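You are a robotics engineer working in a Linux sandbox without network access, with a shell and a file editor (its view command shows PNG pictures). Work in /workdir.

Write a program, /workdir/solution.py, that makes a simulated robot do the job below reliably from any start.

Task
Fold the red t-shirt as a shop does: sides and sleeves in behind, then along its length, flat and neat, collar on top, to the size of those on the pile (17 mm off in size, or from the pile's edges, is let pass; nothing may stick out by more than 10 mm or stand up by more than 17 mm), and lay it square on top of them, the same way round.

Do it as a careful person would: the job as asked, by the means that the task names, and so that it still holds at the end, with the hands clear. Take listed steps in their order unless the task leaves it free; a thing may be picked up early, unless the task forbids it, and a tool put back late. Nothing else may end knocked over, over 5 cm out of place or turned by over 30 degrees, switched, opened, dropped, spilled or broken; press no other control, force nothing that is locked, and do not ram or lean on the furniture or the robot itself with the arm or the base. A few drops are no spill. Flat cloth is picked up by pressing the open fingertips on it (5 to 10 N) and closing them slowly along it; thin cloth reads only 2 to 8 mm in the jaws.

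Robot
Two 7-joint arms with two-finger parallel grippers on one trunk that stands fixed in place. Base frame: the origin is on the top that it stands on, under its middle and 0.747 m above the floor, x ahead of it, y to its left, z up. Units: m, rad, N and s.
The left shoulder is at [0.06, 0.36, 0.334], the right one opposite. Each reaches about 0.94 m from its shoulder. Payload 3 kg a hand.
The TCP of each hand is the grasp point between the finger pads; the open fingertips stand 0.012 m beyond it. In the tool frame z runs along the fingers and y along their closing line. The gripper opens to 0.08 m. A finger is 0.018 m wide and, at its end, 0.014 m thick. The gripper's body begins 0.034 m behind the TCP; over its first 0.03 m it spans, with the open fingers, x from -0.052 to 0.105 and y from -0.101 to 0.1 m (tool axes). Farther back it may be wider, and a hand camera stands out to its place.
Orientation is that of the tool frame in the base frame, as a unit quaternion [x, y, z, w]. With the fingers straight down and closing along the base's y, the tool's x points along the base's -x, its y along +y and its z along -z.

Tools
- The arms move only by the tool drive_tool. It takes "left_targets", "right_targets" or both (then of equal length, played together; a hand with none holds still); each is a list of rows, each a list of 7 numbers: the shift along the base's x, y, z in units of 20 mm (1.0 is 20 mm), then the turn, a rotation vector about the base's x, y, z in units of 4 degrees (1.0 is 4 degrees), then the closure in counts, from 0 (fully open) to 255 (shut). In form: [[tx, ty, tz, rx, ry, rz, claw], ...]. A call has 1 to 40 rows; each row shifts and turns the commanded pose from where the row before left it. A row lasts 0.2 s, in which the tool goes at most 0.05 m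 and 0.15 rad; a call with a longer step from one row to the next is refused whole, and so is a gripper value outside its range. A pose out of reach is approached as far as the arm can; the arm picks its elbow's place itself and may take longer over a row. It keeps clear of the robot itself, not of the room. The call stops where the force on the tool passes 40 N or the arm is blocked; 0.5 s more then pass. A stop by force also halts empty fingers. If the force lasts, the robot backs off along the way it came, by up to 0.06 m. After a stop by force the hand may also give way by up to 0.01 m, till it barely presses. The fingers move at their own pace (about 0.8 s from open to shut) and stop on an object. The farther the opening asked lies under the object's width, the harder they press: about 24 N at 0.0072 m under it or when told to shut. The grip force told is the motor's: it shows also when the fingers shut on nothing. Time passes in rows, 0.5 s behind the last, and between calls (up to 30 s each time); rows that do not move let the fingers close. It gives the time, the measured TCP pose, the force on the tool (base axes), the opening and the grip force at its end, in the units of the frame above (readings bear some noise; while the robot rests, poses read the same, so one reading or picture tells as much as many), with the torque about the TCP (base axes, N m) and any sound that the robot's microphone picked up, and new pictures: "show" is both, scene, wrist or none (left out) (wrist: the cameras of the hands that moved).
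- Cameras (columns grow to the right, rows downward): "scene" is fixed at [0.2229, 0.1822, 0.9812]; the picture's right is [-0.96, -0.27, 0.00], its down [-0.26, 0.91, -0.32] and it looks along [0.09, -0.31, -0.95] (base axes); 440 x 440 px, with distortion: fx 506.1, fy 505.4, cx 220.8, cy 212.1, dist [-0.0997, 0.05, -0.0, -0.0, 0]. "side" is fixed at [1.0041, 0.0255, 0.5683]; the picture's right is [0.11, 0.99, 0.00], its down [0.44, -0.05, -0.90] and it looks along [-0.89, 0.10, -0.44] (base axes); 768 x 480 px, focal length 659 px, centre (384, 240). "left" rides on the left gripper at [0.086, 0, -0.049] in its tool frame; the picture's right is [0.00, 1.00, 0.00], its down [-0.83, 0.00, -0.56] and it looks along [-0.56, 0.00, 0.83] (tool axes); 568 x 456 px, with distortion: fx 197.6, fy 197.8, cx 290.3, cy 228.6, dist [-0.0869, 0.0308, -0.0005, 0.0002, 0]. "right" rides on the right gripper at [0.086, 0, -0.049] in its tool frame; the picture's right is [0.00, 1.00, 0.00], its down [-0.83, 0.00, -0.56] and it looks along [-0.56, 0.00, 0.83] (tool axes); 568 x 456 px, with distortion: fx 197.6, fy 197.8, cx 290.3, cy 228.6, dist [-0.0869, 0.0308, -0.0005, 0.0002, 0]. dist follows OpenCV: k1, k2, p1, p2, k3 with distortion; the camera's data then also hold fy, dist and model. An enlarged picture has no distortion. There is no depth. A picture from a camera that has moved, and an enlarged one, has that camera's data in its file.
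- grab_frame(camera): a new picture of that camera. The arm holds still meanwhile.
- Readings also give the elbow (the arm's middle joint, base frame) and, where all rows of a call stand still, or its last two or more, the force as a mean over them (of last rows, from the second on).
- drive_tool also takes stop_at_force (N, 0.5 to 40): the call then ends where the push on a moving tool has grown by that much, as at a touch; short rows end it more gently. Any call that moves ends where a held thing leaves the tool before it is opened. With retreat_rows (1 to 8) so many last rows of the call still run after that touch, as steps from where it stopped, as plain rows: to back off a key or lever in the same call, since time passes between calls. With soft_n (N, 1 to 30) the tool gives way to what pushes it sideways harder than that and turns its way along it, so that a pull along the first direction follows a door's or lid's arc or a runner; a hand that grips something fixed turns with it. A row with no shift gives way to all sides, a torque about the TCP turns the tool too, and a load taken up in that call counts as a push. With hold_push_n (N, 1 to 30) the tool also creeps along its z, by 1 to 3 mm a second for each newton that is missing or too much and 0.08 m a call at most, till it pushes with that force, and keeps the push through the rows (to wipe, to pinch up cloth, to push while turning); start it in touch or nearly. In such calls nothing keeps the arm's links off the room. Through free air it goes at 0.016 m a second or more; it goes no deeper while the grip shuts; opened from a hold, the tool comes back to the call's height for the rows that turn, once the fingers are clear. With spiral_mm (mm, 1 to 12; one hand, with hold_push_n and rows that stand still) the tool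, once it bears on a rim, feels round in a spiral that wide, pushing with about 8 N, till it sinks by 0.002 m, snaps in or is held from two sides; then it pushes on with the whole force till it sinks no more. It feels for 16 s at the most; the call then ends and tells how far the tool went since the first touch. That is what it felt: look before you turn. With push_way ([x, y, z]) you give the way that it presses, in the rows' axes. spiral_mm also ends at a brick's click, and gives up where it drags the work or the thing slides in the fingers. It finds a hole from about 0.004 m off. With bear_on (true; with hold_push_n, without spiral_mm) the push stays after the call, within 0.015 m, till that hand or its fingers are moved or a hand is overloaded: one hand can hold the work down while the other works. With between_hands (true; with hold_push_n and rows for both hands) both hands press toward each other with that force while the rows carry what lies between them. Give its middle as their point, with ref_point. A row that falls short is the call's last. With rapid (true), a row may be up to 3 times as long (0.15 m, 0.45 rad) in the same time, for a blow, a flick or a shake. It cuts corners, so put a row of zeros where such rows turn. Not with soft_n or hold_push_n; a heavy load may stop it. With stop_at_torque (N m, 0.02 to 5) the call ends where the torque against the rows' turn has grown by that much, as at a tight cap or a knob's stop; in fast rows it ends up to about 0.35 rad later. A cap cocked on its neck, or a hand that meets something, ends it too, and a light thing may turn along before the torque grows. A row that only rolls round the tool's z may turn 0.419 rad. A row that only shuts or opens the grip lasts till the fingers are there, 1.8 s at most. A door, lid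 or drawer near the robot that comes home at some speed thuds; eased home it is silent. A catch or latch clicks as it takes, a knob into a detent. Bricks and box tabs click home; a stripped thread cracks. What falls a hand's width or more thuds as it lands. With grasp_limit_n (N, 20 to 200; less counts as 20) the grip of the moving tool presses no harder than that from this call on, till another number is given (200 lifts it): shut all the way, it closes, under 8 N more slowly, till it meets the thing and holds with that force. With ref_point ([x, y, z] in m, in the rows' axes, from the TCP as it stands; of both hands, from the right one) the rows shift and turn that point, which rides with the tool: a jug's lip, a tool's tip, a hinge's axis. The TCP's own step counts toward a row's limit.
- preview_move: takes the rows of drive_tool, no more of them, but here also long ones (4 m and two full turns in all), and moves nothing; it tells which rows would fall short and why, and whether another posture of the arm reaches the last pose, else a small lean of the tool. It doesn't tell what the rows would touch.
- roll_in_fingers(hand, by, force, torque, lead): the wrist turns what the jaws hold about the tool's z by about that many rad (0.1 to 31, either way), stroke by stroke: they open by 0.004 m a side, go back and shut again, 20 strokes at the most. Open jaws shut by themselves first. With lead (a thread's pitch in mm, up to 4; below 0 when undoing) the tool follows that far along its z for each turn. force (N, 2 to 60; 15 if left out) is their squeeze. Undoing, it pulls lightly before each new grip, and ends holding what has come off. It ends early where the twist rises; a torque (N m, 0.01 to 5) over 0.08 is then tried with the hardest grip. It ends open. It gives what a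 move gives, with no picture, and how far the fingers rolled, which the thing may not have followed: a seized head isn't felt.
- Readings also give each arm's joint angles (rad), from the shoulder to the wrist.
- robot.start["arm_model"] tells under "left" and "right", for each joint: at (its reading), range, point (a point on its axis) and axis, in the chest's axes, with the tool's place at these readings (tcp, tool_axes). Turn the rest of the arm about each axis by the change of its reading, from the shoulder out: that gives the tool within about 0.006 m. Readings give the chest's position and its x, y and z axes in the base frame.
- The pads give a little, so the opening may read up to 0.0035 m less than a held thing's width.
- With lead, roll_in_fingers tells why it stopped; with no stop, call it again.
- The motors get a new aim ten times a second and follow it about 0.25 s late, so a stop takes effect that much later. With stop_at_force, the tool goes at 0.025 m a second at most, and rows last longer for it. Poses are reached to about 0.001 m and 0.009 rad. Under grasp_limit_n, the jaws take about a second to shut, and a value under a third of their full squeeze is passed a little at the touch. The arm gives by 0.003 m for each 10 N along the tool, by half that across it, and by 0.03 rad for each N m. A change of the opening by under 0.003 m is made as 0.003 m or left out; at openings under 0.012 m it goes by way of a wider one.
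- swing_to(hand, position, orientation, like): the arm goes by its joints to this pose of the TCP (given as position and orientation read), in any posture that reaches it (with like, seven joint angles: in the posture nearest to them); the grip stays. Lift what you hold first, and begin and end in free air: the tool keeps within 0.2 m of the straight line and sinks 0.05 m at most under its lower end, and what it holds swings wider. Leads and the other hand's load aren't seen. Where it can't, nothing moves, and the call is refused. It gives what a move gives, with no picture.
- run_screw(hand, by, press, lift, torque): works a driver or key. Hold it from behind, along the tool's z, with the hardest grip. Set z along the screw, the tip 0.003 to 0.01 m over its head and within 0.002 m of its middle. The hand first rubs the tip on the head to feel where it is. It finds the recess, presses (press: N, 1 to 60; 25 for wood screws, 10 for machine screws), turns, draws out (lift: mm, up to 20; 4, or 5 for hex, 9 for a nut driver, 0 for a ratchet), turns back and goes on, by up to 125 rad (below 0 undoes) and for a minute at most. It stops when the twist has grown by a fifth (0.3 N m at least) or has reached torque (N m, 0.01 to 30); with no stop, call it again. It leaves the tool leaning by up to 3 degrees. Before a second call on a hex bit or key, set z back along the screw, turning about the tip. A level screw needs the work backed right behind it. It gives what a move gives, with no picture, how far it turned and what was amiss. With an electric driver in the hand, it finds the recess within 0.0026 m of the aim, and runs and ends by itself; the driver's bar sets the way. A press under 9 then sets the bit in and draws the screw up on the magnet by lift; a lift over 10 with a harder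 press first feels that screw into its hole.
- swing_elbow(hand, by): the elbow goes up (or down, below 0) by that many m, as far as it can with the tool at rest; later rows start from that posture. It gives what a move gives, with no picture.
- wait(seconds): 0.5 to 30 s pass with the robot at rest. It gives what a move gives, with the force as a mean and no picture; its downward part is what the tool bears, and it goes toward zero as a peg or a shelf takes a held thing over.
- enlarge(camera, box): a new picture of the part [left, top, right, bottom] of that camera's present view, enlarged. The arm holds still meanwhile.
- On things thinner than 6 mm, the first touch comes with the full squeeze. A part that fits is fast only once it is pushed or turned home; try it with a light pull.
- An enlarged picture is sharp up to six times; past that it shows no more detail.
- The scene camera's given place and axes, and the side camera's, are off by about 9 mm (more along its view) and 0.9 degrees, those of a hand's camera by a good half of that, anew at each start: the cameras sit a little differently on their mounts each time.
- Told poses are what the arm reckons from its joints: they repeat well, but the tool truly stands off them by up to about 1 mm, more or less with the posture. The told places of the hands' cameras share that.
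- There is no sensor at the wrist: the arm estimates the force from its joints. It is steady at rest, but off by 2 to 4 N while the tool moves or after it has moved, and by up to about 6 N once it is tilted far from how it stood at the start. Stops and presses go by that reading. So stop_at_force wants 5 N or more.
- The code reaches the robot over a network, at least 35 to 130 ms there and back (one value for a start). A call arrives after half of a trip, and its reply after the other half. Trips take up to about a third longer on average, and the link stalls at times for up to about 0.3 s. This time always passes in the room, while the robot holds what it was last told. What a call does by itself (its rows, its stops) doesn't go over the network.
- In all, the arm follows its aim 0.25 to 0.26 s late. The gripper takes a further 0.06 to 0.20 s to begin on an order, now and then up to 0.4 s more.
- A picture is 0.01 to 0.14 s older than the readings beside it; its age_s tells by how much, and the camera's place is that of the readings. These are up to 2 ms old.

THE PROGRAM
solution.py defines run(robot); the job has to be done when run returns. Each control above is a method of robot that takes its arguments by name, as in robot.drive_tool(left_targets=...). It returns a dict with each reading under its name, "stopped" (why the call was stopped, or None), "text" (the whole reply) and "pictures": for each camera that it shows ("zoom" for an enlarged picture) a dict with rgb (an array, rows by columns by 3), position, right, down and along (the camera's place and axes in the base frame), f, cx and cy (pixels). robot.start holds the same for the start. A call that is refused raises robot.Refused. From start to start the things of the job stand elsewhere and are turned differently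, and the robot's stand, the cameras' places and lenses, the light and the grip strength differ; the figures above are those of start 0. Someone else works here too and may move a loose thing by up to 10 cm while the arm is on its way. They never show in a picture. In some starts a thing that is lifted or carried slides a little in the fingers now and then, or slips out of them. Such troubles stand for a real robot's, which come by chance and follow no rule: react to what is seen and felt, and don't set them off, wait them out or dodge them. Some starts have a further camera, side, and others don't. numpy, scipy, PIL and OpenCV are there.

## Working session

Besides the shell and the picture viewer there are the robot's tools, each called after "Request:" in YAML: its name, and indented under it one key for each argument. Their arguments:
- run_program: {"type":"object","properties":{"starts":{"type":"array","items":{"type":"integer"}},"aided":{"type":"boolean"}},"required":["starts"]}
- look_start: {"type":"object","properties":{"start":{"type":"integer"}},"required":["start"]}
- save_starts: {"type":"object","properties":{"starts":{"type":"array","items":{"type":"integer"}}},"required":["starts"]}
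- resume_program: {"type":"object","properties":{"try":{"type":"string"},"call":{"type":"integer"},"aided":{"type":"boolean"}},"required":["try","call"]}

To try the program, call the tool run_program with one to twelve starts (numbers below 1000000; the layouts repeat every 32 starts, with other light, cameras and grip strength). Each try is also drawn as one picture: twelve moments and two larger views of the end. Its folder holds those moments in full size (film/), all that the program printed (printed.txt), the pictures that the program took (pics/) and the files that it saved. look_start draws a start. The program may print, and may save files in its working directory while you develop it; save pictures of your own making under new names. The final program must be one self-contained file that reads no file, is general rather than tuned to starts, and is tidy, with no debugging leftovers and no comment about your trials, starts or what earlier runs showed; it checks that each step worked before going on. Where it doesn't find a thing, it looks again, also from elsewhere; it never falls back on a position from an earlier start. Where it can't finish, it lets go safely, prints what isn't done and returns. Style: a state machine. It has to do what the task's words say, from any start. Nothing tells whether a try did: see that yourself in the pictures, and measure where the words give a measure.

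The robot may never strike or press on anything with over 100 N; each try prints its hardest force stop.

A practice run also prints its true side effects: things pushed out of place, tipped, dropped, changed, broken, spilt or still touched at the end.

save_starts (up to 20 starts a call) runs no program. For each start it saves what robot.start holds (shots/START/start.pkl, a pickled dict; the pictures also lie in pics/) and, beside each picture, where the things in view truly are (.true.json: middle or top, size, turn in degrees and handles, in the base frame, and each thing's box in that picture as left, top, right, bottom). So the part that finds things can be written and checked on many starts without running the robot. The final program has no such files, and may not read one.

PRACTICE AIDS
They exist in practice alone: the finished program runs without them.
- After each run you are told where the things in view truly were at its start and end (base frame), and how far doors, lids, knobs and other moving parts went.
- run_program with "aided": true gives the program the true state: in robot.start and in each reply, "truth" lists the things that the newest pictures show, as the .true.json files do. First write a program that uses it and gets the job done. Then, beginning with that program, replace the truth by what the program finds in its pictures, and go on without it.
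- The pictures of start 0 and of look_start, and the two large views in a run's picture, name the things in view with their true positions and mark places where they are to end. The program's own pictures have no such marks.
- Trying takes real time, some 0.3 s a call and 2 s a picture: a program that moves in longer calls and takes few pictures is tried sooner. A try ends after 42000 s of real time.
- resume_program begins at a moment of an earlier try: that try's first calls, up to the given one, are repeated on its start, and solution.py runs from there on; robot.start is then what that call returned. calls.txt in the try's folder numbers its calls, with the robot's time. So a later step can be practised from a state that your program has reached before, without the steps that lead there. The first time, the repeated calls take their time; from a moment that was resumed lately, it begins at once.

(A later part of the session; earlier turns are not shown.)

```bash
cd /workdir/dev; cat m40_hands.py
```

```text
# ----------------------------------------------------------------------------------------------
# Handling cloth
# ----------------------------------------------------------------------------------------------

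HOVER, LIGHT_PUSH = 0.09, 0.002
# How much of a folded shirt is taken between the fingers to carry it, and how far it then hangs down.
BITE, HANGING = 0.07, 0.19
WORK_AREA = ((-0.1, -0.75), (0.75, 0.75))


class Grip:
    """Where to pinch, along which heading the fingers close, and by how many degrees that may be off."""

    def __init__(self, place, closing, play=12, opening=0.03, lean=(0.0, 0.0)):
        self.place, self.closing, self.play = np.asarray(place, float), closing, play
        self.opening, self.lean = opening, lean


def part(ways, first, last=None):
    return {hand: w[first:last] for hand, w in ways.items()}


def tip_rise(pitch):
    """How high the middle of a pitched fingertip stands when its edge touches."""
    return 0.008 * abs(math.sin(math.radians(pitch)))


def excess(*amounts):
    """The sum of the squares of those amounts that are above zero, in square centimetres."""
    return sum(np.maximum(0, 100 * amount) ** 2 for amount in amounts)


class Bench:
    """The robot at its table: looks, finds room, and pinches, carries and lets go of cloth."""

    def __init__(self, robot):
        self.robot, self.body = robot, Body(robot)
        self.table = self.pile = None
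        self.camera_shifts = {hand: np.zeros(3) for hand in HANDS}

    def set_pile(self, pile):
        self.pile = self.body.pile = pile

    def level(self, place):
        """The height of what the shirt lies on at this place."""
        return self.pile.top if self.pile.beside(place) < 0 else self.table.height

    # Looking

    def picture(self, hand, data=None):
        picture = Picture(data or self.robot.grab_frame(camera=hand)["pictures"][hand])
        picture.position += rotation(self.body.now[hand].pose) @ self.camera_shifts[hand]
        return picture

    def enlarged(self, hand, picture, points):
        pixels = np.clip(picture.project(points), 0, picture.size)
        box = np.r_[pixels.min(axis=0), pixels.max(axis=0)].astype(int)
        if (box[2:] - box[:2]).min() < 20:
            return picture
        return self.picture(hand, self.robot.enlarge(camera=hand, box=box.tolist())["pictures"]["zoom"])

    def go(self, ways):
        """Takes empty hands to these waypoints, one for each."""
        ways = {h: [w] for h, w in ways.items() if norm(self.body.now[h].pose[:3] - w.tip) > 0.01}
        if ways:
            self.check(self.body.begin(self.body.plan([ways])))

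    def rest(self, hands=HANDS):
        self.go({h: Way(rest_place(h), 0, 18, give=EXACT) for h in hands})

    def stand_aside(self, hand):
        self.go({hand: Way(np.array([0.31, 0.58 * SIDE[hand], 0.3]), 40 * SIDE[hand], 10, give=EXACT)})

    def look(self, thickness=0.005):
        """The outline of the red shirt on the table, seen by both hands."""
        self.rest()
        height = self.table.height + thickness
        pictures = {h: self.picture(h) for h in HANDS}
        rough = Outline(pictures.values(), is_red, height, self.table, Grid(*WORK_AREA, 0.005))
        if rough.area < 0.008:
            raise Lost("the red t-shirt is not in sight")
        low, high = rough.points.min(axis=0) - 0.05, rough.points.max(axis=0) + 0.05
        corners = np.array([[x, y, height] for x in (low[0], high[0]) for y in (low[1], high[1])])
        pictures = [self.enlarged(h, p, corners) for h, p in pictures.items()]
        return Outline(pictures, is_red, height, self.table, Grid(low, high, 0.0015))

    def look_down(self, place, height, shifts=(0.0,)):
        """Close pictures of this place from above, with a hand shifted sideways by so much for each."""
        hand = self.nearest_first(place)[0]
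        bearing = heading(place - self.body.arms[hand].foot)
        plan = self.body.plan([{hand: [Way(at(Frame(place, yaw).place([0.063, shift]), height + 0.25), yaw, 18, give=EXACT)
                                       for shift in shifts]} for yaw in bearing + np.array([0, 30, -30, 70, -70])])
        corners = np.array([at(place + 0.2 * direction(a), height) for a in range(0, 360, 30)])
        pictures = []
        for i in range(len(shifts)):
            self.check(self.body.move(part(plan.ways, i, i + 1)) if i else self.body.begin(plan))
            pictures.append(self.enlarged(hand, self.picture(hand), corners))
        return pictures

    def look_at_pile(self, colour):
        """The outline of what lies on the pile."""
        middle, top = self.pile.middle, self.pile.top
        return Outline(self.look_down(middle, top), colour, top + 0.014, self.table, Grid(middle - 0.2, middle + 0.2, 0.0015))

    def unmoved(self, outline, hand, place):
        """Whether the hand's camera still sees the outline round this place."""
        grid = Grid(place[:2] - 0.08, place[:2] + 0.08, 0.002)
        picture = self.picture(hand)
        rgb, seen = grid.flatten(picture, outline.height)
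        seen &= picture.unhidden(np.dstack([grid.xy, np.full(grid.shape, outline.height)])) & outline.shows(grid.xy)
        inside = seen & (outline.grid.sample(outline.plain, grid.xy) > 0.012)
        outside = seen & (outline.depth(grid.xy) < -0.02)
        if not outside.any():
            return True
        red = is_red(*tones(rgb, outside))
        return (inside & ~red).sum() <= 0.15 * inside.sum() and (outside & red).sum() <= 0.15 * outside.sum()

    # Finding room

    def awkward(self, hand, xy, height):
        """A rough price for bringing the fingertips to these places."""
        arms = self.body.arms
        own, other, mast = (np.linalg.norm(xy - p, axis=-1) for p in (arms[hand].foot, arms[OTHER[hand]].foot, 0))
        passing = (xy[..., 0] - arms[hand].foot[0]) / own * norm(arms["left"].foot - arms["right"].foot)
        amounts = [np.interp(height, [0.1, 0.33], [0.235, 0.15]) - own, (own - 0.74) / 3, own - 0.86, 0.22 - other,
                   (0.16 - passing) * (own > 0.65),
                   np.interp(height, [0.1, 0.2], [0.16, 0.13]) - mast, (0.1 - self.pile.beside(xy)) * (height < 0.04)]
        return (excess(*amounts, *[xy @ normal + 0.12 - far for normal, far in self.body.walls])
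                + 0.05 * (height < 0.1) * excess(0.31 - own, 0.25 - mast))

    def crowded(self, xy, margin=0.0, overhang=0.0):
        """A rough price for laying cloth at these places."""
        return excess(0.015 + margin - overhang - self.table.inset(xy),
                      *[0.03 + margin + xy @ outward - far for outward, far in self.table.sides],
                      0.015 + margin - self.pile.beside(xy),
                      0.075 + margin - np.linalg.norm(xy, axis=-1),
                      margin - beside_plates(xy))

    def sites(self, angles, cloth, hands, price=None, count=3):
        """The frames that leave the most room, each with its price.

        In the frame's own axes, cloth lists places with the overhang allowed there, and hands lists
        each hand's places with their heights. price adds to that, by origin and angle.
        """
        origins = Grid((0.0, -0.5), (0.68, 0.5), 0.0125).xy.reshape(-1, 2)
        angles, cloth = np.array(angles, float), np.array(cloth, float)
        prices = np.zeros((len(angles), len(origins)))
        for row, angle in zip(prices, angles):
            turn = Frame((0, 0), angle)
            row += self.crowded(origins[:, None] + turn.place(cloth[:, :2]), overhang=cloth[:, 2]).sum(axis=1)
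            row += price(origins, angle) if price else 0
            good = row < row.min() + 150
            for hand, places in hands.items():
                places = np.array(places, float)
                row[good] += self.awkward(hand, origins[good, None] + turn.place(places[:, :2]), places[:, 2]).sum(axis=1)
            row[~good] = np.inf
        found = []
        while len(found) < count and np.isfinite(prices.min()):
            i, j = np.unravel_index(prices.argmin(), prices.shape)
            found.append((prices[i, j], Frame(origins[j], angles[i])))
            prices[np.ix_(np.abs(wrap(angles - angles[i])) < 12, np.linalg.norm(origins - origins[j], axis=1) < 0.03)] = np.inf
        return found

    def open_place(self, hand):
        """The middle of the free part of the table."""
        ring = [[*(0.15 * direction(a)), 0] for a in range(0, 360, 45)]
        return self.sites([0], ring, {hand: [[0, 0, 0]]},
                          lambda origins, _: 20 * np.linalg.norm(origins - [0.32, 0], axis=1), 1)[0][1].origin

    # Moving

    @staticmethod
    def check(stopped):
        if stopped:
            raise Trouble(f"a move was stopped: {stopped}")

    def pinching(self, grips, carry, level=None):
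        """The ways to take these grips, carry them along these waypoints and let go: one for each turn of the hands."""
        level, choices = self.table.height if level is None else level, []
        for hand, grip in grips.items():
            bearing = heading(grip.place - self.body.arms[hand].foot)
            end = next(way.tip for way in reversed(carry[hand]) if way.tip is not None)
            leave = [Way(claw=claw_for(grip.opening)), Way(end + 0.03 * UP),
                     Way(end + 0.05 * UP + 0.06 * unit(rest_place(hand) - end), give=FREE)]
            choices.append([[Way(at(grip.place, level + HOVER), bearing + turn, give=(grip.play, 20, 0), lean=grip.lean),
                             Way(at(grip.place, level + 0.03)), Way(at(grip.place, level), claw=claw_for(grip.opening))]
                            + carry[hand] + leave
                            for turn in sorted((wrap(grip.closing + k - bearing) for k in (90, -90)), key=abs)])
        return [dict(zip(grips, ways)) for ways in itertools.product(*choices)]

    def folding(self, spans, closing, thickness, opening=0.028):
        """The ways to fold with both hands. Each span is a place to pinch and the place to lay it on."""
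        def arc(start, end):
            middle, level = (start + end) / 2, self.table.height + 0.008
            ways = [Way(at(middle + (start - middle) * math.cos(a), level + 0.75 * norm(start - middle) * math.sin(a)),
                        speed=0.15) for a in np.radians([45, 90, 135])]
            ways[1].give = (15, 20, 20)
            return ways + [Way(at(end, self.table.height + thickness), give=(15, 20, 12), lean=20 * unit(end - start), speed=0.12)]

        orders = sorted((dict(zip(HANDS, np.array(order))) for order in (spans, spans[::-1])),
                        key=lambda order: sum(self.awkward(h, span, 0).sum() - 20 * SIDE[h] * span[0, 1]
                                              for h, span in order.items()))
        return [ways for order in orders for ways in self.pinching(
            {h: Grip(span[0], closing, 15, opening) for h, span in order.items()},
            {h: arc(*span) for h, span in order.items()})]

    def sliding(self, places, frame, goal):
        """The ways to slide cloth from one frame to another with both hands, on two of these places of its own."""
        turn, middle = wrap(goal.angle - frame.angle), places.mean(axis=0)
        steps = int(abs(turn) // 15) + 1
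        paths = np.array([Frame((1 - share) * frame.place(middle) + share * goal.place(middle),
                                frame.angle + share * turn).place(places - middle) for share in np.linspace(0, 1, steps + 1)])
        left, right = ((self.awkward(h, paths, 0) + excess(0.035 - self.table.inset(paths))).max(axis=0) for h in HANDS)
        apart = paths[:, :, None] - paths[:, None]
        prices = left[:, None] + right + (0.3 * excess(0.24 - np.linalg.norm(apart, axis=-1))
                                          + 0.02 * excess(0.15 - apart[..., 1])).max(axis=0)
        options = []
        for pair in zip(*np.unravel_index(np.argsort(prices, axis=None)[:9:4], prices.shape)):
            options += self.pinching(
                {h: Grip(paths[0, i], heading(paths[:, i].mean(axis=0) - self.body.arms[h].foot) + 90 - turn / 2, 60, 0.02)
                 for h, i in zip(HANDS, pair)},
                {h: [Way(at(place, self.table.height), spin=turn / steps, speed=0.1) for place in paths[1:, i]]
                 for h, i in zip(HANDS, pair)})
        return options

    def laying(self, frame, level, pile, hands=HANDS):
        """The ways to lift a folded shirt by its fold and lay it on a pile, collar end first.

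        The pinches reach in as far as the sleeves, so that the side folds don't swing open as it hangs.
        """
        goal, hang = pile.frame, pile.top + HANGING
        turn = wrap(goal.angle - frame.angle)
        halfway = Frame((frame.place([0.08, 0]) + goal.place([0.225, 0])) / 2, frame.angle + turn / 2)
        halfway.origin[0] = max(halfway.origin[0], 0.3)
        steps = [(frame, 0.04, level + 0.1, 0, 15), (frame, 0.08, hang + 0.03, 0, 25),
                 (halfway, 0, hang + 0.04, turn / 2, 30), (goal, 0.225, hang + 0.03, turn / 2, 35),
                 (goal, 0.215, hang, 0, 35), (goal, 0.12, hang - 0.095, 0, 30), (goal, BITE - 0.024, pile.top + 0.014, 0, 12)]
        grips, ways = {}, {}
        for hand in hands:
            side = SIDE[hand] * np.sign(goal.axes[1, 1]) * (len(hands) - 1)
            grips[hand] = Grip(frame.place([BITE / 2 - 0.004, 0.05 * side]), frame.angle, 3 + 9 * abs(side),
                               BITE + 0.008, 15 * side * frame.axes[1])
            ways[hand] = [Way(at(site.place([along, 0.05 * side]), height), give=(10 * abs(side), 12, roll), spin=spin,
                              lean=20 * side * site.axes[1], speed=0.15, rows=3) for site, along, height, spin, roll in steps]
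        return self.pinching(grips, ways, level)

    def dragging(self, pile, legs):
        """The ways to draw a pile through these places on its own axes, by a hand on its top."""
        return [ways for hand in self.nearest_first(pile.middle) for ways in self.pinching(
            {hand: Grip(pile.middle, heading(pile.moved(legs[0]).middle - self.body.arms[hand].foot) + 90, 60, 0.075)},
            {hand: [Way(at(pile.moved(leg).middle, pile.top), speed=0.08) for leg in legs]}, pile.top)]

    def patting(self, own, opening):
        """The ways to press on the top of the pile at this place of its own, with the fingers across it."""
        place = self.pile.frame.place(own)
        return [ways for hand in self.nearest_first(place) for ways in self.pinching(
            {hand: Grip(place, self.pile.frame.angle + 90, 10, opening)}, {hand: [Way(at(place, self.pile.top))]}, self.pile.top)]

    def nearest_first(self, place):
        return sorted(HANDS, key=lambda hand: norm(place - self.body.arms[hand].foot))

    def cost(self, options, pile=None):
        """The cost of the easiest of these moves with the pile standing so; infinite where there is no way."""
        self.body.pile = pile or self.pile
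        try:
            return self.body.plan(options).cost
        except NoWay:
            return math.inf
        finally:
            self.body.pile = self.pile

    def holds(self, hand):
        return self.body.now[hand].claw == SHUT and self.body.opening(hand) > 0.0008

    def yielded(self, hand):
        """How far the fingertips stand above the place that they are told."""
        return self.body.tip(hand)[2] - self.body.now[hand].pose[2]

    def press(self, ways, thickness):
        """Goes gently down toward these waypoints till the fingertips bear on cloth of at most this thickness.

        The push is felt by how far the arm gives. Gives the places to tell the hands for a light push.
        """
        body = self.body
        floors = {h: w.tip + tip_rise(w.pitch) * UP for h, w in ways.items()}
        self.check(body.move({h: [Way(floors[h] + (thickness + left) * UP, claw=w.claw, speed=speed)
                                  for left, speed in ((0.024, 0.15), (0.009, 0.04), (0.004, 0.013))] for h, w in ways.items()}))
        unloaded, free = {h: np.clip(self.yielded(h), -0.004, 0.001) for h in ways}, body.last

        def bears(hand):
            force = body.last[hand + "_ft_force"][2] - free[hand + "_ft_force"][2]
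            return self.yielded(hand) - unloaded[hand] > (0.0008 if force > 2 else 0.0016)

        while True:
            steps = {h: [Way(body.now[h].pose[:3] - 0.0025 * UP)] for h in ways if not bears(h)}
            if not steps:
                return {h: at(floors[h], body.tip(h)[2] - unloaded[h] - LIGHT_PUSH) for h in ways}
            if any(body.tip(h)[2] < floors[h][2] - 0.012 for h in steps):
                raise Trouble("the fingertips found nothing to bear on")
            self.check(body.move(steps))

    def touch(self, plan, outline, thickness):
        """Sets the fingertips on the cloth as planned, unless it has been moved. Gives the places for a light push."""
        self.check(self.body.begin(plan))
        if outline and not all(self.unmoved(outline, hand, w[2].tip) for hand, w in plan.ways.items()):
            raise Trouble("the t-shirt is no longer where it was seen")
        return self.press({h: w[2] for h, w in plan.ways.items()}, thickness)

    def pinch(self, plan, outline, thickness):
        """Takes the grips of a plan. Gives the rest of the plan."""
        body, tips = self.body, self.touch(plan, outline, thickness)
        for _ in range(4):
            openings = np.arange(max(map(body.opening, tips)), 0.012, -0.006)
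            stopped = body.move({h: [Way(tip, claw=claw_for(opening)) for opening in openings]
                                 + [Way(tip, claw=SHUT), Way(tip + 0.011 * UP)] for h, tip in tips.items()})
            # Cloth that buckles between the closing fingers may be told as lost.
            if not stopped or "left the tool" not in stopped:
                break
        self.check(stopped)
        if not all(self.holds(hand) for hand in plan.ways):
            raise Trouble("a pinch took no cloth")
        return part(plan.ways, 3)

    def push(self, plan, outline, thickness, deeper=0.0):
        """Slides what is under the open fingertips along a plan."""
        self.check(self.body.move({
            h: [Way(at(w.tip, tip[2] - deeper), w.yaw, speed=w.speed) for w in plan.ways[h][2:-3]]
            + [Way(w.tip + (tip[2] - plan.ways[h][2].tip[2]) * UP, w.yaw, w.pitch, w.roll, EXACT) for w in plan.ways[h][-2:]]
            for h, tip in self.touch(plan, outline, thickness).items()}))

    def drag(self, legs, thickness):
        """Draws the pile through these places on its own axes."""
        self.push(self.body.plan(self.dragging(self.pile, legs)), None, thickness, LIGHT_PUSH)
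        self.set_pile(self.pile.moved(legs[-1]))

    def carry(self, ways):
        """Carries the pinched cloth along the rest of a plan and lets go of it."""
        self.check(self.body.move(part(ways, 0, -3)))
        if not all(self.holds(hand) for hand in ways):
            raise Trouble("the cloth slipped out of the fingers")
        self.check(self.body.move(part(ways, -3)))

    def try_moves(self, moves):
        """Makes the first of these moves that there is room for."""
        for ways in moves:
            try:
                return self.body.move(ways)
            except NoWay:
                continue
        return None

    def let_go(self):
        """Puts down on the table whatever is held, opens the hands and lifts them clear."""
        body, level = self.body, self.table.height
        holding = [h for h in HANDS if self.holds(h)]
        if holding and max(body.tip(h)[2] for h in holding) > level + 0.05:
            middle = np.mean([body.tip(h) for h in holding], axis=0)
            shift = at(self.open_place(holding[0]) - middle[:2], 0)
            self.try_moves({h: [Way(body.tip(h) + share * shift, give=FREE),
                                Way(at(body.tip(h) + share * shift, level + height), give=FREE)] for h in holding}
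                           for height in (0.05, 0.1) for share in (1.0, 0.7, 0.4))
        body.move({h: [Way(claw=claw_for(0.04))] for h in HANDS})
        for hand in sorted(HANDS, key=lambda h: -body.tip(h)[2]):
            tip = body.tip(hand)
            if tip[2] < level + 0.15:
                outward = at(unit(tip[:2] - body.arms[hand].foot), 0)
                self.try_moves({hand: [Way(tip + 0.02 * UP), Way(at(tip + shift, level + 0.18), give=FREE)]}
                               for shift in (0 * UP, 0.05 * outward, np.array([0.1, 0, 0]), -0.08 * outward))
```

```bash
cd /workdir/dev; sed -n 1,260p m50_job.py
```

```text
# ----------------------------------------------------------------------------------------------
# The job, as a state machine: each state does one step and gives the state that follows.
# ----------------------------------------------------------------------------------------------

# The size to fold to: the shirt loses some length and gains some width on its way to the pile.
FOLDED, TOLERANCE = np.array([0.235, 0.181]), 0.017
WIDTH, SIDE_DRIFT, LENGTH_DRIFT = FOLDED[1] - 0.007, 0.008, -0.003
MOST_TROUBLES, MOST_UNFOLDS = 12, 16


class Job:
    def __init__(self, robot):
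        self.bench = Bench(robot)
        self.body = self.bench.body
        self.outline = self.frame = self.home = self.shift = None
        self.released, self.shaken_out = {}, False
        self.troubles = self.unfolds = self.slides = 0
        self.resume = self.survey
        self.undone = "the t-shirt is not folded"

    def run(self):
        state = self.resume
        while state:
            try:
                state = state()
            except Trouble as trouble:
                print(f"{state.__name__}: {trouble}")
                self.troubles += 1
                if isinstance(trouble, Untidy):
                    self.resume = self.inspect
                state = self.recover if self.troubles < MOST_TROUBLES else self.give_up

    def recover(self):
        self.bench.let_go()
        return self.resume

    def give_up(self):
        try:
            self.bench.let_go()
        except Trouble as trouble:
            print(f"letting go: {trouble}")
        print(f"Not done: {self.undone}.")

    # Getting to know the place

    def survey(self):
        """Finds the table's edge and the pile from high up."""
        bench, body = self.bench, self.body
        balls = np.vstack([body.arms[h].balls(body.now[h].q) for h in HANDS])
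        bench.go({h: Way(np.array([0.375, 0.3 * SIDE[h], 0.49]), 0, 22, give=EXACT) for h in HANDS})
        pictures = [bench.picture(h) for h in HANDS]
        table = bench.table = Table(pictures)
        # The room beyond the edge counts as free only where the arms stood in it at the start.
        open_ahead = (np.tile(BALL_RADII, 2) - table.inset(balls)).max() > 0.03
        behind = max(-table.normal @ arm.foot for arm in body.arms.values())
        body.walls = [(table.normal, table.far + (0.35 if open_ahead else 0.0)), (-table.normal, behind + 0.28)]
        body.pile = bench.pile = Pile(pictures, table)
        self.resume = self.gauge
        return self.gauge

    def gauge(self):
        """Touches a bare spot of the table with each hand, and sets its camera right by the fingertips."""
        bench, body = self.bench, self.body
        cloth = bench.look(0.02).points[::40]
        ring = [[*(0.1 * direction(a)), 0] for a in range(0, 360, 45)]
        heights = []
        for hand in HANDS:
            def price(origins, _):
                gaps = np.linalg.norm(origins[:, None] - cloth, axis=2).min(axis=1)
                return excess(0.12 - gaps) + 10 * np.linalg.norm(origins - [0.4, 0.1 * SIDE[hand]], axis=1)

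            spot = bench.sites([0], ring, {hand: [[0, 0, 0]]}, price, 1)[0][1].origin
            plan = body.plan([{hand: [Way(at(spot, HOVER), heading(spot - body.arms[hand].foot), give=(30, 10, 0), claw=0),
                                      Way(at(spot, 0.012)), Way(at(spot, -0.025), speed=0.01), Way(at(spot, HOVER))]}])
            bench.check(body.begin(plan) or body.move(part(plan.ways, 0, 2)))
            self.set_camera(hand)
            if not body.move(part(plan.ways, 2, 3), stop_at_force=6):
                raise Trouble("the table top was not felt")
            heights.append(body.tip(hand)[2] - tip_rise(body.now[hand].pose[4]))
            bench.check(body.move(part(plan.ways, 3)))
            bench.rest()
        body.table = bench.table.height = float(np.mean(heights))
        self.resume = self.inspect
        return self.inspect

    def set_camera(self, hand):
        pose = self.body.now[hand].pose
        around = pose[:3] + np.array([[x, y, 0] for x in (-0.03, 0.025) for y in (-0.07, 0.07)]) @ rotation(pose).T
        self.bench.camera_shifts[hand] += camera_shift(self.bench.enlarged(hand, self.bench.picture(hand), around), pose)

    # Spreading the shirt out

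    def inspect(self):
        """Looks at the unfolded shirt and chooses the next step."""
        self.resume, self.edges = self.inspect, {}
        outline = self.outline = self.bench.look()
        points = pattern()
        frame = self.frame = outline.fit(points)
        agreement = outline.agreement(frame.place(points), 0.012)
        self.unfolds += 1
        if self.unfolds > MOST_UNFOLDS:
            return self.give_up
        if agreement[points[:, 0] < 0.12].mean() > 0.7 and abs(frame.scale[1] - 1) < 0.1:
            if outline.printed > 0.0015:
                return self.turn_round
            if self.shaken_out and agreement[points[:, 0] > 0.39].mean() > 0.4:
                return self.fold_side
            return self.lay_by_hem
        return self.spread if self.far_corners() else self.draw_out

    def far_corners(self):
        """The two corners farthest apart, the left one first, other than the two that were held last."""
        hull = cv2.convexHull(self.outline.points.astype(np.float32))[:, 0]
        pairs = [(a, b) for a, b in itertools.permutations(hull, 2) if a[1] > b[1] + 0.1 and norm(a - b) > 0.41]
        if len(self.released) == 2:
            pairs = [p for p in pairs if max(norm(c - self.released[h]) for h, c in zip(HANDS, p)) > 0.15]
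        return max(pairs, key=lambda p: norm(p[0] - p[1]), default=None)

    def handle(self, plan, thickness):
        self.released, self.shaken_out = {}, False
        self.bench.carry(self.bench.pinch(plan, self.outline, thickness))
        self.released = {hand: ways[-3].tip[:2] for hand, ways in plan.ways.items()}

    def lead_corner(self):
        """The corner to draw the shirt out by, and the hand for it: opposite the one held last, if there is any."""
        if len(self.released) == 1:
            (hand, place), = self.released.items()
            return self.outline.farthest(place), OTHER[hand]
        return self.outline.farthest(self.outline.middle), "right"

    def gather(self):
        """Drags the heap to the free part of the table."""
        bench, level, outline = self.bench, self.bench.table.height, self.outline
        inner = outline.points[outline.depth(outline.points) > 0.5 * outline.depths[outline.mask].max()][::10]
        places = {h: inner[np.argmin(bench.awkward(h, inner, 0) - 30 * outline.depth(inner))] for h in HANDS}
        hand = min(HANDS, key=lambda h: bench.awkward(h, places[h], 0) - SIDE[h] * places[h][1])
        place, goal = places[hand], bench.open_place(hand)
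        bench.stand_aside(OTHER[hand])
        self.handle(self.body.plan(bench.pinching(
            {hand: Grip(place, heading(place - self.body.arms[hand].foot) + 90, 60, 0.05)},
            {hand: [Way(at(place, level + 0.06)), Way(at(goal, level + 0.06), give=FREE), Way(at(goal, level + 0.04))]})), 0.03)
        self.released = {}
        return self.inspect

    def draw_out(self):
        """Lifts the shirt by one corner and lays it down at full length, which shows the corner opposite."""
        return self.draw(*self.lead_corner())

    def turn_round(self):
        """Draws the shirt out with its sides changed over, so that it comes to lie on its other face next time."""
        return self.draw(max(self.sleeve_ends(), key=lambda end: end[1]), "right")

    def sleeve_ends(self):
        own = self.frame.own(self.outline.points)
        return [self.outline.points[np.argmax(side * own[:, 1] + 0.1 * own[:, 0])] for side in (1, -1)]

    def draw(self, corner, hand):
        bench, level = self.bench, self.bench.table.height
        place, outward = self.outline.tip(corner, 0.012)
        if bench.awkward(hand, place, 0) + bench.crowded(place, 0.01) > 4:
            return self.gather
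        bench.stand_aside(OTHER[hand])
        cloth = [[along, side * wide, 0] for along, wide in ((0, 0.07), (0.12, 0.11), (0.3, 0.1), (0.52, 0.02))
                 for side in (1, -1)]
        hands = {hand: [[-0.03, 0, 0.53], [0.52, 0, 0]], OTHER[hand]: [[0, 0, 0]]}
        across = 90 * SIDE[hand]
        options = []
        for _, site in bench.sites(across + np.arange(-45, 46, 5), cloth, hands, lambda origins, angle: (
                ((angle - across) / 30) ** 2 + 0.1 * excess(-SIDE[hand] * origins[:, 1] - 0.22)
                + 10 * np.linalg.norm(origins + 0.26 * direction(angle) - [0.33, 0], axis=1))):
            ways = [Way(at((place + self.outline.middle) / 2, level + 0.2), give=FREE),
                    Way(at(site.place([-0.03, 0]), level + 0.53), give=FREE), Way(rows=2),
                    Way(at(site.place([0.08, 0]), level + 0.42), give=FREE),
                    Way(at(site.place([0.45, 0]), level + 0.07), give=FREE),
                    Way(at(site.place([0.52, 0]), level + 0.02), give=FREE)]
            options += bench.pinching({hand: Grip(place, outward + 90, 12, 0.032)}, {hand: ways})
        try:
            plan = self.body.plan(options)
        except NoWay:
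            return self.gather
        self.handle(plan, 0.008)
        return self.inspect

    def spread(self):
        """Hangs the shirt between two corners and lays it down away from the robot."""
        bench, level = self.bench, self.bench.table.height
        grips = {h: Grip(*self.outline.tip(corner, 0.016), 45, 0.036) for h, corner in zip(HANDS, self.far_corners())}
        apart = norm(grips["left"].place - grips["right"].place)
        half = np.clip(0.44, apart + 0.005, apart + 0.05) / 2
        cloth = [[along, side * wide, overhang] for side in (1, -1)
                 for along, wide, overhang in ((0, 0, 0), (0, 0.16, 0), (0.15, 0.17, 0), (0.33, 0.22, 0.09))]
        hands = {h: [[-0.04, SIDE[h] * half, 0.35], [0.3, SIDE[h] * half, 0.02], [0, SIDE[h] * 0.15, 0]] for h in HANDS}
        options = []
        for _, site in bench.sites(range(-30, 31, 5), cloth, hands, lambda origins, angle: (
                (angle / 15) ** 2 + 20 * np.linalg.norm(origins - [0.16, 0], axis=1)), 2):
            room = min(bench.table.inset(site.place([0, side * half])) for side in (1, -1))
            end = min(0.33, (room - 0.04) / (site.axes[0] @ bench.table.normal))
            ways = {h: [Way(at(site.place([0.12, SIDE[h] * half]), level + 0.37), give=FREE),
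                        Way(at(site.place([-0.04, SIDE[h] * half]), level + 0.37), give=FREE, speed=0.2), Way(rows=2),
                        Way(at(site.place([0.07, SIDE[h] * half]), level + 0.28), give=FREE),
                        Way(at(site.place([end, SIDE[h] * half]), level + 0.37 - end), give=FREE),
                        Way(at(site.place([end, SIDE[h] * half]), level + 0.02))] for h in HANDS}
            options += bench.pinching(grips, ways)
        self.handle(self.body.plan(options, 25), 0.008)
        return self.inspect

    def lay_by_hem(self):
        """Hangs the shirt from its hem, so that the collar falls open, and lays it down toward the robot.

        It is first dabbed on its other face, which leaves the sleeves curled upward instead of under.
        """
        bench, level, frame = self.bench, self.bench.table.height, self.frame
        own = frame.own(self.outline.points)
        corners = [frame.place(own[np.argmax(side * own[:, 1] - own[:, 0])] + [0.01, -0.013 * side]) for side in (1, -1)]
        corners.sort(key=lambda corner: -corner[1])
        angle = heading(corners[0] - corners[1]) - 90
        grips = {h: Grip(corner, angle + 30 * SIDE[h], 35) for h, corner in zip(HANDS, corners)}
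        half = norm(corners[0] - corners[1]) / 2
        cloth = [[along, side * wide, overhang] for side in (1, -1) for along, wide, overhang in (
            (0, 0, 0), (0, BODY, 0), (0.15, BODY, 0), (0.25, 0.2, 0), (*SLEEVE_TIP, 0.03), (0.42, 0.09, 0.07))]
        hands = {h: [[0.01, SIDE[h] * half, 0.02], [0.46, SIDE[h] * half, 0.45]] for h in HANDS}
        path = [(0.2, 0.25), (0.24, 0.45), (0.33, 0.36), (0.46, 0.22), (0.46, 0.45), (0.46, 0.45), (0.36, 0.36),
                (0.06, 0.06), (0.01, 0.012)]
        options = []
        for _, site in bench.sites(range(-40, 41, 5), cloth, hands, lambda origins, angle: (angle / 20) ** 2):
            ways = {h: [Way(at(site.place([along, SIDE[h] * half]), level + height), give=(15, 40, 30))
                        for along, height in path] for h in HANDS}
            for first, *_ in ways.values():
                first.spin = wrap(site.angle - angle)
            options += bench.pinching(grips, ways)
        self.handle(self.body.plan(options, 25), 0.002)
        self.shaken_out = True
        return self.inspect

    # Folding

    def shape(self):
        return pattern(self.edges.get(-1, -1.0), self.edges.get(1, 1.0))

    def check_folds(self):
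        """Finds the shirt as it should lie by now, measures its side folds and chooses the next fold."""
        self.resume = self.check_folds
        outline = self.outline = self.bench.look()
        fitted = outline.fit(self.shape(), self.frame.angle + np.arange(-60, 61, 4))
        frame = self.frame = Frame(fitted.origin, fitted.angle)
        self.creases = {}
        for side, wanted in self.edges.items():
            edge = outline.edge(frame, 1, side, 0.02, 0.39)
            self.creases[side] = np.poly1d(np.polyfit(*edge.T, 1))
            if np.abs(edge[:, 1] - wanted).max() > 0.025:
                raise Untidy("a side fold is not straight")
        return self.fold_side if len(self.edges) < 2 else self.fold_length

    def side_spans(self, side):
        """Where to pinch the hem and the sleeve of one side, and where to lay them, in the shirt's own axes."""
        own, spans = self.frame.own(self.outline.points) * [1, side], []
        for place in (own[np.argmax(own[:, 1] - own[:, 0])] + [0.012, -0.009],
                      own[np.argmax(own[:, 1] - 0.3 * np.abs(own[:, 0] - SLEEVE_TIP[0]))] + [-0.003, -0.012]):
```

```bash
cd /workdir/dev; sed -n 261,500p m50_job.py; cat mk.py c2.py x_run.py
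```

```text
            crease = side * self.creases[-side](place[0]) + WIDTH if self.edges else WIDTH / 2
            spans.append([place, [place[0], 2 * (crease + SIDE_DRIFT) - place[1]]])
        return np.array(spans) * [1, side]

    def fold_side(self):
        """Folds a side in over the back, sleeve and all."""
        self.frame = Frame(self.frame.origin, self.frame.angle)
        spans = {side: self.side_spans(side) for side in (1, -1) if side not in self.edges}
        side = min(spans, key=lambda s: self.fold_price(self.frame.place(spans[s])))
        plan = self.plan_fold(spans[side], 90, 0.014)
        if plan is None:
            return self.slide
        self.handle(plan, 0.002)
        self.edges[side] = spans[side][..., 1].mean() - side * SIDE_DRIFT
        return self.check_folds

    def fold_length(self):
        """Folds the upper half back over the lower one, so that the collar comes to lie on top."""
        own = self.frame.own(self.outline.points)
        middle = (self.creases[1] + self.creases[-1]) / 2
        shoulders = []
        for side in (1, -1):
            place = np.array([SHOULDER, self.creases[side](SHOULDER) - side * 0.017])
            if self.outline.shows(self.frame.place([place + [0.01, 0]]))[0]:
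                place[0] = own[np.abs(own[:, 1] - place[1]) < 0.002, 0].max()
            shoulders.append(place)
        crease = np.mean(shoulders, axis=0)[0] + LENGTH - SHOULDER - FOLDED[0]
        spans = []
        for along, across in shoulders - np.array([0.007, 0]):
            landing = 2 * (crease + LENGTH_DRIFT) - along
            spans.append([[along, across], [landing, across + middle(landing) - middle(along)]])
        plan = self.plan_fold(np.array(spans), 0, 0.022)
        if plan is None:
            return self.slide
        self.handle(plan, 0.006)
        self.frame = Frame(self.frame.place([crease, middle(crease)]), self.frame.angle + 180)
        return self.measure_pile

    def fold_price(self, spans):
        """A rough price for a fold with these spans; leading axes are kept."""
        prices = []
        for left, right in itertools.permutations(np.moveaxis(spans, -3, 0)):
            prices.append(self.bench.awkward("left", left, 0) + self.bench.awkward("right", right, 0)
                          + 0.05 * excess(right[..., 1] - left[..., 1] - 0.04))
        return np.min(np.sum(prices, axis=-1), axis=0) + 4 * excess(0.022 - self.bench.table.inset(spans[..., 0, :])).sum(axis=-1)

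    def plan_fold(self, spans, closing, thickness):
        """The plan for a fold. Where there is no room for it, gives None and sets the goal to slide the shirt to."""
        bench, frame = self.bench, self.frame

        def planned(site):
            try:
                return self.body.plan(bench.folding(site.place(spans), site.angle + closing, thickness), 30)
            except NoWay:
                return None

        plan = planned(frame) if bench.table.inset(frame.place(spans[:, 0])).min() > 0.012 else None
        if plan is not None:
            return plan
        cloth = self.shape()[::10]
        middle = cloth.mean(axis=0)

        def price(origins, angle):
            turn = Frame((0, 0), angle)
            shifts = origins + turn.place(middle) - frame.place(middle)
            halfway = Frame(frame.place(middle), (angle + frame.angle) / 2).place(cloth - middle) + shifts[:, None] / 2
            return (self.fold_price(origins[:, None, None] + turn.place(spans)) + ((angle - frame.angle) / 40) ** 2
                    + 0.02 * excess(np.linalg.norm(shifts, axis=1)) + bench.crowded(halfway, -0.01, 0.1).sum(axis=1))

        overhangs = np.full(len(cloth), 0.06 * (len(self.edges) < 2))
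        for _, self.goal in bench.sites(frame.angle + np.arange(-90, 91, 6), np.c_[cloth, overhangs], {}, price, 5):
            if planned(self.goal) is not None:
                return None
        raise NoWay("there is no room for the next fold")

    def slide(self):
        """Slides the flat shirt to where there is room for the next step."""
        places = self.frame.own(self.outline.grid.xy[::16, ::16].reshape(-1, 2))
        places = places[(self.outline.depth(self.frame.place(places)) > 0.025) & (places[:, 0] < 0.38)]
        self.bench.push(self.body.plan(self.bench.sliding(places, self.frame, self.goal), 20), self.outline,
                        0.002 + 0.005 * len(self.edges))
        self.frame = self.goal
        self.slides += 1
        return self.resume

    # Laying the shirt on the pile

    def measure_pile(self):
        """Measures the pile from close above, and finds how far it has to come for both hands to reach over it."""
        bench, pile = self.bench, self.bench.pile
        self.resume = self.measure_pile
        bench.rest()
        first, second, above = bench.look_down(pile.middle, pile.top, (-0.05, 0.05, 0.0))
        pile.measure_height(first, second, bench.table)
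        pile.measure([above], bench.table)
        self.shift = self.pile_shift() if self.home is None else np.zeros(2)
        self.slides = 0
        return self.check_packet

    def pile_shift(self):
        bench, pile = self.bench, self.bench.pile

        def reach(stand):
            return bench.cost(bench.laying(stand.frame, stand.top + 0.05, stand), stand)

        best = (reach(pile), np.zeros(2))
        shifts = Grid((-0.26, -0.36), (0.27, 0.37), 0.02).xy.reshape(-1, 2).round(3)
        rim = pile.frame.place(packet_pattern()[::3])
        prices = 30 * np.abs(shifts).sum(axis=1)
        for share in ([0.5, 0], [1, 0], [1, 0.3], [1, 0.6], [1, 1]):
            rims = rim + (shifts * share @ pile.frame.axes)[:, None]
            prices += 20 * excess(min(beside_plates(rim).min() - 0.003, 0.01) - beside_plates(rims).min(axis=1),
                                  0.07 - np.linalg.norm(rims, axis=2).min(axis=1), -0.03 - bench.table.inset(rims).min(axis=1))
        for hand in HANDS:
            across = SIDE[hand] * np.sign(pile.frame.axes[1, 1]) * 0.05
            for along, height in ((0.03, 0.08), (0.225, 0.26)):
                prices += bench.awkward(hand, pile.frame.place(shifts + [along, across]), height)
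        for _ in range(8):
            if best[0] < 22:
                break
            shift = shifts[prices.argmin()]
            prices[np.linalg.norm(shifts - shift, axis=1) < 0.045] = np.inf
            cost = reach(pile.moved(shift))
            if cost < best[0]:
                cost += 0.1 * bench.cost(bench.dragging(pile, (shift * [1, 0], shift)))
                best = min(best, (cost, shift), key=lambda choice: choice[0])
        return best[1]

    def check_packet(self):
        """Measures the folded shirt on the table and chooses what has to be moved before it can go on the pile."""
        bench = self.bench
        self.resume = self.check_packet
        outline = self.outline = bench.look(0.012)
        cloth = packet_pattern(FOLDED)
        fitted = outline.fit(cloth, self.frame.angle + np.arange(-40, 41, 4))
        self.frame = Frame(fitted.origin, fitted.angle)
        if np.abs(np.ptp(self.frame.own(outline.points), axis=0) - FOLDED).max() > 0.022 or outline.printed < 0.001:
            raise Untidy("the folded t-shirt has not got the size of the others, with its front on top")
        self.undone = "the folded t-shirt does not lie on the pile"
        stands, cloth = [bench.pile.moved(leg) for leg in (self.shift * [1, 0], self.shift)], cloth[::10]

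        def in_the_way(xy):
            return sum(excess(0.025 - stand.beside(xy)).sum(axis=-1) for stand in stands) * self.shift.any()

        def price(origins, angle):
            return ((wrap(angle - bench.pile.frame.angle) / 25) ** 2
                    + 3 * in_the_way(origins[:, None] + Frame((0, 0), angle).place(cloth))
                    + 20 * np.linalg.norm(origins + 0.11 * direction(angle) - [0.35, 0], axis=1))

        clear = in_the_way(self.frame.place(cloth)) < 4
        if self.slides < 3 and not (clear and bench.cost(bench.laying(self.frame, bench.table.height, stands[1]), stands[1]) < 70):
            grips = {h: [[0.03, SIDE[h] * np.sign(bench.pile.frame.axes[1, 1]) * 0.05, 0]] for h in HANDS}
            self.goal = bench.sites(self.frame.angle + np.arange(-70, 71, 5), np.c_[cloth, 0 * cloth[:, 0]], grips, price, 1)[0][1]
            if np.abs(self.goal.place(cloth) - self.frame.place(cloth)).max() > 0.03:
                return self.slide
        return self.fetch_pile if self.shift.any() and clear else self.carry

    def fetch_pile(self):
        """Draws the pile to where both hands reach over it."""
        self.home, self.resume = self.bench.pile.middle, self.measure_pile
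        self.bench.drag((self.shift * [1, 0], self.shift), 0.008)
        return self.measure_pile

    def carry(self):
        """Lays the folded shirt on the pile: with both hands, which keeps it flatter, or else with one."""
        bench = self.bench
        level = bench.level(self.frame.place([BITE, 0]))
        try:
            plan = self.body.plan(bench.laying(self.frame, level, bench.pile))
        except NoWay:
            hand = bench.nearest_first(bench.pile.middle)[0]
            bench.stand_aside(OTHER[hand])
            plan = self.body.plan(bench.laying(self.frame, level, bench.pile, [hand]))
        ways = bench.pinch(plan, self.outline, 0.012)
        self.resume = self.check_pile
        bench.carry(ways)
        return self.pat

    def pat(self):
        """Presses the fold flat, and smooths the front by opening the fingers on it."""
        bench = self.bench
        bench.rest()
        for own, first, last in (([0.15, 0], 0.025, 0.06), ([0.085, 0], 0.025, 0.06),
                                 ([0.028, 0.04], 0.05, 0.05), ([0.028, -0.04], 0.05, 0.05)):
            try:
                plan = self.body.plan(bench.patting(own, first), 40)
            except NoWay:
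                continue
            (hand, tip), = bench.touch(plan, None, 0.012).items()
            bench.check(self.body.move({hand: [Way(tip, claw=claw_for(opening)) for opening in np.arange(first, last + 0.001, 0.007)]
                                        + plan.ways[hand][1::-1]}))
        return self.check_pile

    def check_pile(self):
        """Compares the edges of the shirt with those of the pile under it."""
        bench, pile = self.bench, self.bench.pile
        self.resume = self.check_pile
        outline = self.outline = bench.look_at_pile(is_red)
        if outline.area < 0.02:
            raise Untidy("the t-shirt does not lie on the pile")
        own = pile.frame.own(outline.points) - [pile.size[0] / 2, 0]
        beyond = np.array([-own.min(axis=0), own.max(axis=0)]) - pile.size / 2
        if max(np.abs(beyond).max(), np.abs(beyond.sum(axis=0)).max()) <= TOLERANCE:
            self.undone, self.resume = "the pile is not back in its place", self.finish
            return self.finish
        fitted = outline.fit(packet_pattern(), pile.frame.angle + np.arange(-40, 41, 4))
        self.frame = Frame(fitted.origin, fitted.angle)
        if np.abs(np.ptp(self.frame.own(outline.points), axis=0) - pile.size).max() > TOLERANCE:
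            raise Untidy("the t-shirt has lost its shape on the way to the pile")
        self.troubles += 1
        return self.carry

    def return_pile(self):
        """Draws the pile back to where it stood, and looks where it has got to."""
        bench = self.bench
        bench.rest()
        off = bench.pile.frame.axes @ (self.home - bench.pile.middle)
        bench.drag((off * [0, 1], off), 0.016)
        seen = bench.look_at_pile(lambda *tone: is_red(*tone) | is_blue(*tone))
        if seen.area < 0.02:
            raise Trouble("the pile is not in sight")
        bench.set_pile(bench.pile.moved(bench.pile.frame.axes @ (seen.middle - bench.pile.middle)))
        if norm(self.home - bench.pile.middle) > 0.025:
            raise Trouble("the pile has not come all the way")
        self.home = None
        return self.resume

    def finish(self):
        if self.home is not None:
            return self.return_pile
        self.bench.rest()
        print("Done: the red t-shirt lies folded on the pile.")


def run(robot):
    Job(robot).run()
"""mk.py [final] | [CONF-expr] [TRY n] [extra.py]: builds solution.py (n = Spy number of a move call with a snapshot)"""
import sys,glob,pickle,zlib,base64,os,re
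os.chdir('/workdir/dev'); src=''.join(open(f).read() for f in sorted(glob.glob('m[0-9]*.py'))); a=sys.argv[1:]
if a[:1]!=['final']:
    snaps={}; extra=''.join(open(x).read() for x in a if x.endswith('.py')); a=[x for x in a if not x.endswith('.py')]
    if len(a)>2:
        d=pickle.load(open(f'../runs/{a[1]}/snaps.pkl','rb'))[int(a[2])]; snaps[d['t']]=base64.b64encode(zlib.compress(pickle.dumps(d))).decode()
        L=pickle.load(open(f'../runs/{a[1]}/log.pkl','rb')); n=len(open(f'../runs/{a[1]}/calls.txt').read().strip().split('\n')); print('resume',a[1],'at call',n-len(L)+int(a[2]),d['state'])
    src+=open('x_dev.py').read()+open('x_run.py').read()+extra+f'\nCONF=dict({a[0] if a else ""})\nSNAPS={snaps!r}\n'
open('../solution.py','w').write(src)
def views(job):
    b=job.body; p=job.bench.pile; h=job.bench.nearest_first(p.middle)[0]; r=job.bench.robot
    note('pile',p.middle,p.frame.angle,p.size,p.top); note(r.T); n=0
    for a in (0,-45*SIDE[h],90*SIDE[h],-80*SIDE[h]):
        try: peek(job,h,at(p.middle+0.27*direction(a),p.top+0.12),p.middle,-38); shoot(job,h,at(p.middle,p.top),0.15); n+=1
        except Trouble as e: pass
        if n>1: break
def go(job):
    job.run(); views(job)


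# ---- development harness ----
import base64, zlib, traceback
def _enc(o):
    if isinstance(o,(Table,Pile,Frame)): return ('@',type(o).__name__,_enc(o.__dict__))
    if isinstance(o,dict): return {k:_enc(v) for k,v in o.items()}
    return o
def _dec(o):
    if isinstance(o,tuple) and len(o)==3 and isinstance(o[0],str) and o[0]=='@':
        x=object.__new__(globals()[o[1]]); x.__dict__.update(_dec(o[2])); return x
    if isinstance(o,dict): return {k:_dec(v) for k,v in o.items()}
    return o
class Halt(Exception): pass
def peek(job,h,eye,target,pitch=-35):
    job.bench.go({h:Way(np.array(eye,float),heading(np.array(target[:2])-eye[:2]),pitch,give=EXACT)})
def shoot(job,h,c,r):
    P=job.body.now[h].pose; R=rotation(P); d=dict(job.bench.robot.start['pictures'].get(h) or dict(rgb=np.zeros((456,568,3)),f=197.6,cx=290,cy=228))
    d.update(position=P[:3]+R@[0.086,0,-0.061],right=R@[0,1,0],down=R@[-.83,0,-.56],along=R@[-.56,0,.83])
    job.bench.enlarged(h,Picture(d),np.array(c)+r*np.vstack([np.eye(3),-np.eye(3)]))
def run(robot):
    r=Spy(robot); job=Job(r); b=job.body; snaps={}; counts={}; r.job=job
    for key,blob in SNAPS.items():
        if len(SNAPS)==1 or abs(key-robot.start['t'])<1e-6:
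            d=_dec(pickle.loads(zlib.decompress(base64.b64decode(blob))))
            job.__dict__.update(d['job']); job.bench.__dict__.update(d['bench']); b.walls=d['walls']; b.table=job.bench.table.height; b.pile=job.bench.pile
            for h in HANDS: b.now[h].claw=d['claw'][h]
            job.resume=getattr(job,CONF.get('state') or d['state'])
    def wrapstate(name):
        f=getattr(Job,name)
        def g(self):
            counts[name]=counts.get(name,0)+1
            if self.bench.pile is not None:
                snaps.setdefault(r.moved,_enc(dict(state=name,job={k:v for k,v in self.__dict__.items() if k not in('bench','body','outline','resume')},claw={h:b.now[h].claw for h in HANDS},
                    bench={k:v for k,v in self.bench.__dict__.items() if k not in('robot','body')},walls=b.walls,t=b.last['t'])))
                pickle.dump(snaps,open('snaps.pkl','wb'))
            T=r.T; note(f'#{r.n} (m{r.moved}) {name} t',b.last['t'],'w',round(time.time()-r.t0),*(['open',T['lies_open'],'top',T['top_z']] if T else []))
            if counts[name]>CONF.get('most',{}).get(name,999) or b.last['t']-robot.start['t']>CONF.get('seconds',1e9) and name not in CONF.get('free',()): raise Halt
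            return f(self)
        g.__name__=name; setattr(Job,name,g)
    for name in STATES:
        if hasattr(Job,name): wrapstate(name)
    job.resume=getattr(job,job.resume.__name__)
    plan0=Body.plan
    def plan(self,options,*enough):
        t=time.time()
        try: P=plan0(self,options,*enough)
        except NoWay as e: note('   noplan',len(options),e); raise
        if len(next(iter(P.ways.values())))>1: note('   plan',P.index,'of',len(options),'cost',round(P.cost,1),'s',round(time.time()-t,1),*[f'{h[0]} {np.round(w[2].tip[:2],3).tolist()}{[round(a) for a in (w[2].yaw,w[2].pitch)]}->{np.round(w[-3].tip,3).tolist()}{[round(a) for a in (w[-3].yaw,w[-3].pitch,w[-3].roll)]}' for h,w in P.ways.items() if len(w)>2])
        return P
    Body.plan=plan
    move0=Body.move
    def move(self,ways,**k):
        if any(w.claw==SHUT for v in ways.values() for w in v): note('   press',*[f"{h[0]} z{self.tip(h)[2]-self.table-tip_rise(self.now[h].pose[4]):.4f} y{job.bench.yielded(h):.4f} F{self.last[h+'_ft_force']}" for h in ways])
        n=len(next(iter(ways.values())))
        if CONF.get('watch') and getattr(job,'watching',None) and len(ways)==1 and job.watching not in ways and job.bench.holds(*ways) and all(w.give==EXACT for v in ways.values() for w in v):
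            for i in range(n):
                s=move0(self,part(ways,i,i+1),**k); c=self.tip(*ways); shoot(job,job.watching,at(c,max(c[2]-0.1,0.08)),0.2)
                if s: return s
            return s
        if CONF.get('film') and n>4 and 'side' in robot.start['pictures'] and all(w.give==EXACT for v in ways.values() for w in v):
            for i in range(0,n,CONF['film']):
                s=move0(self,part(ways,i,i+CONF['film']),**k); r.grab_frame(camera='side')
                if s: return s
            return s
        s=move0(self,ways,**k)
        if any(w.claw==SHUT for v in ways.values() for w in v): note('   shut',*[self.opening(h) for h in ways])
        if 'stop_at_force' in k: note('   touch',*[f"{h[0]} {np.round(self.tip(h),4).tolist()} F{self.last[h+'_ft_force']}" for h in ways])
        return s
    Body.move=move
    globals()['print']=lambda *a:(note('PRINT',*a),__import__('builtins').print(*a))
    try: CONF.get('go',Job.run)(job)
    except Halt: note('HALT')
    except Exception: note('CRASH',traceback.format_exc()); raise
    note('END t',b.last['t'],'w',round(time.time()-r.t0))
STATES='survey gauge measure_pile inspect gather draw_out turn_round spread lay_by_hem lay_by_shoulders fold_side check_folds slide fold_length check_packet fetch_pile return_pile carry check_pile pat relay nudge search recover give_up finish'.split()
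```

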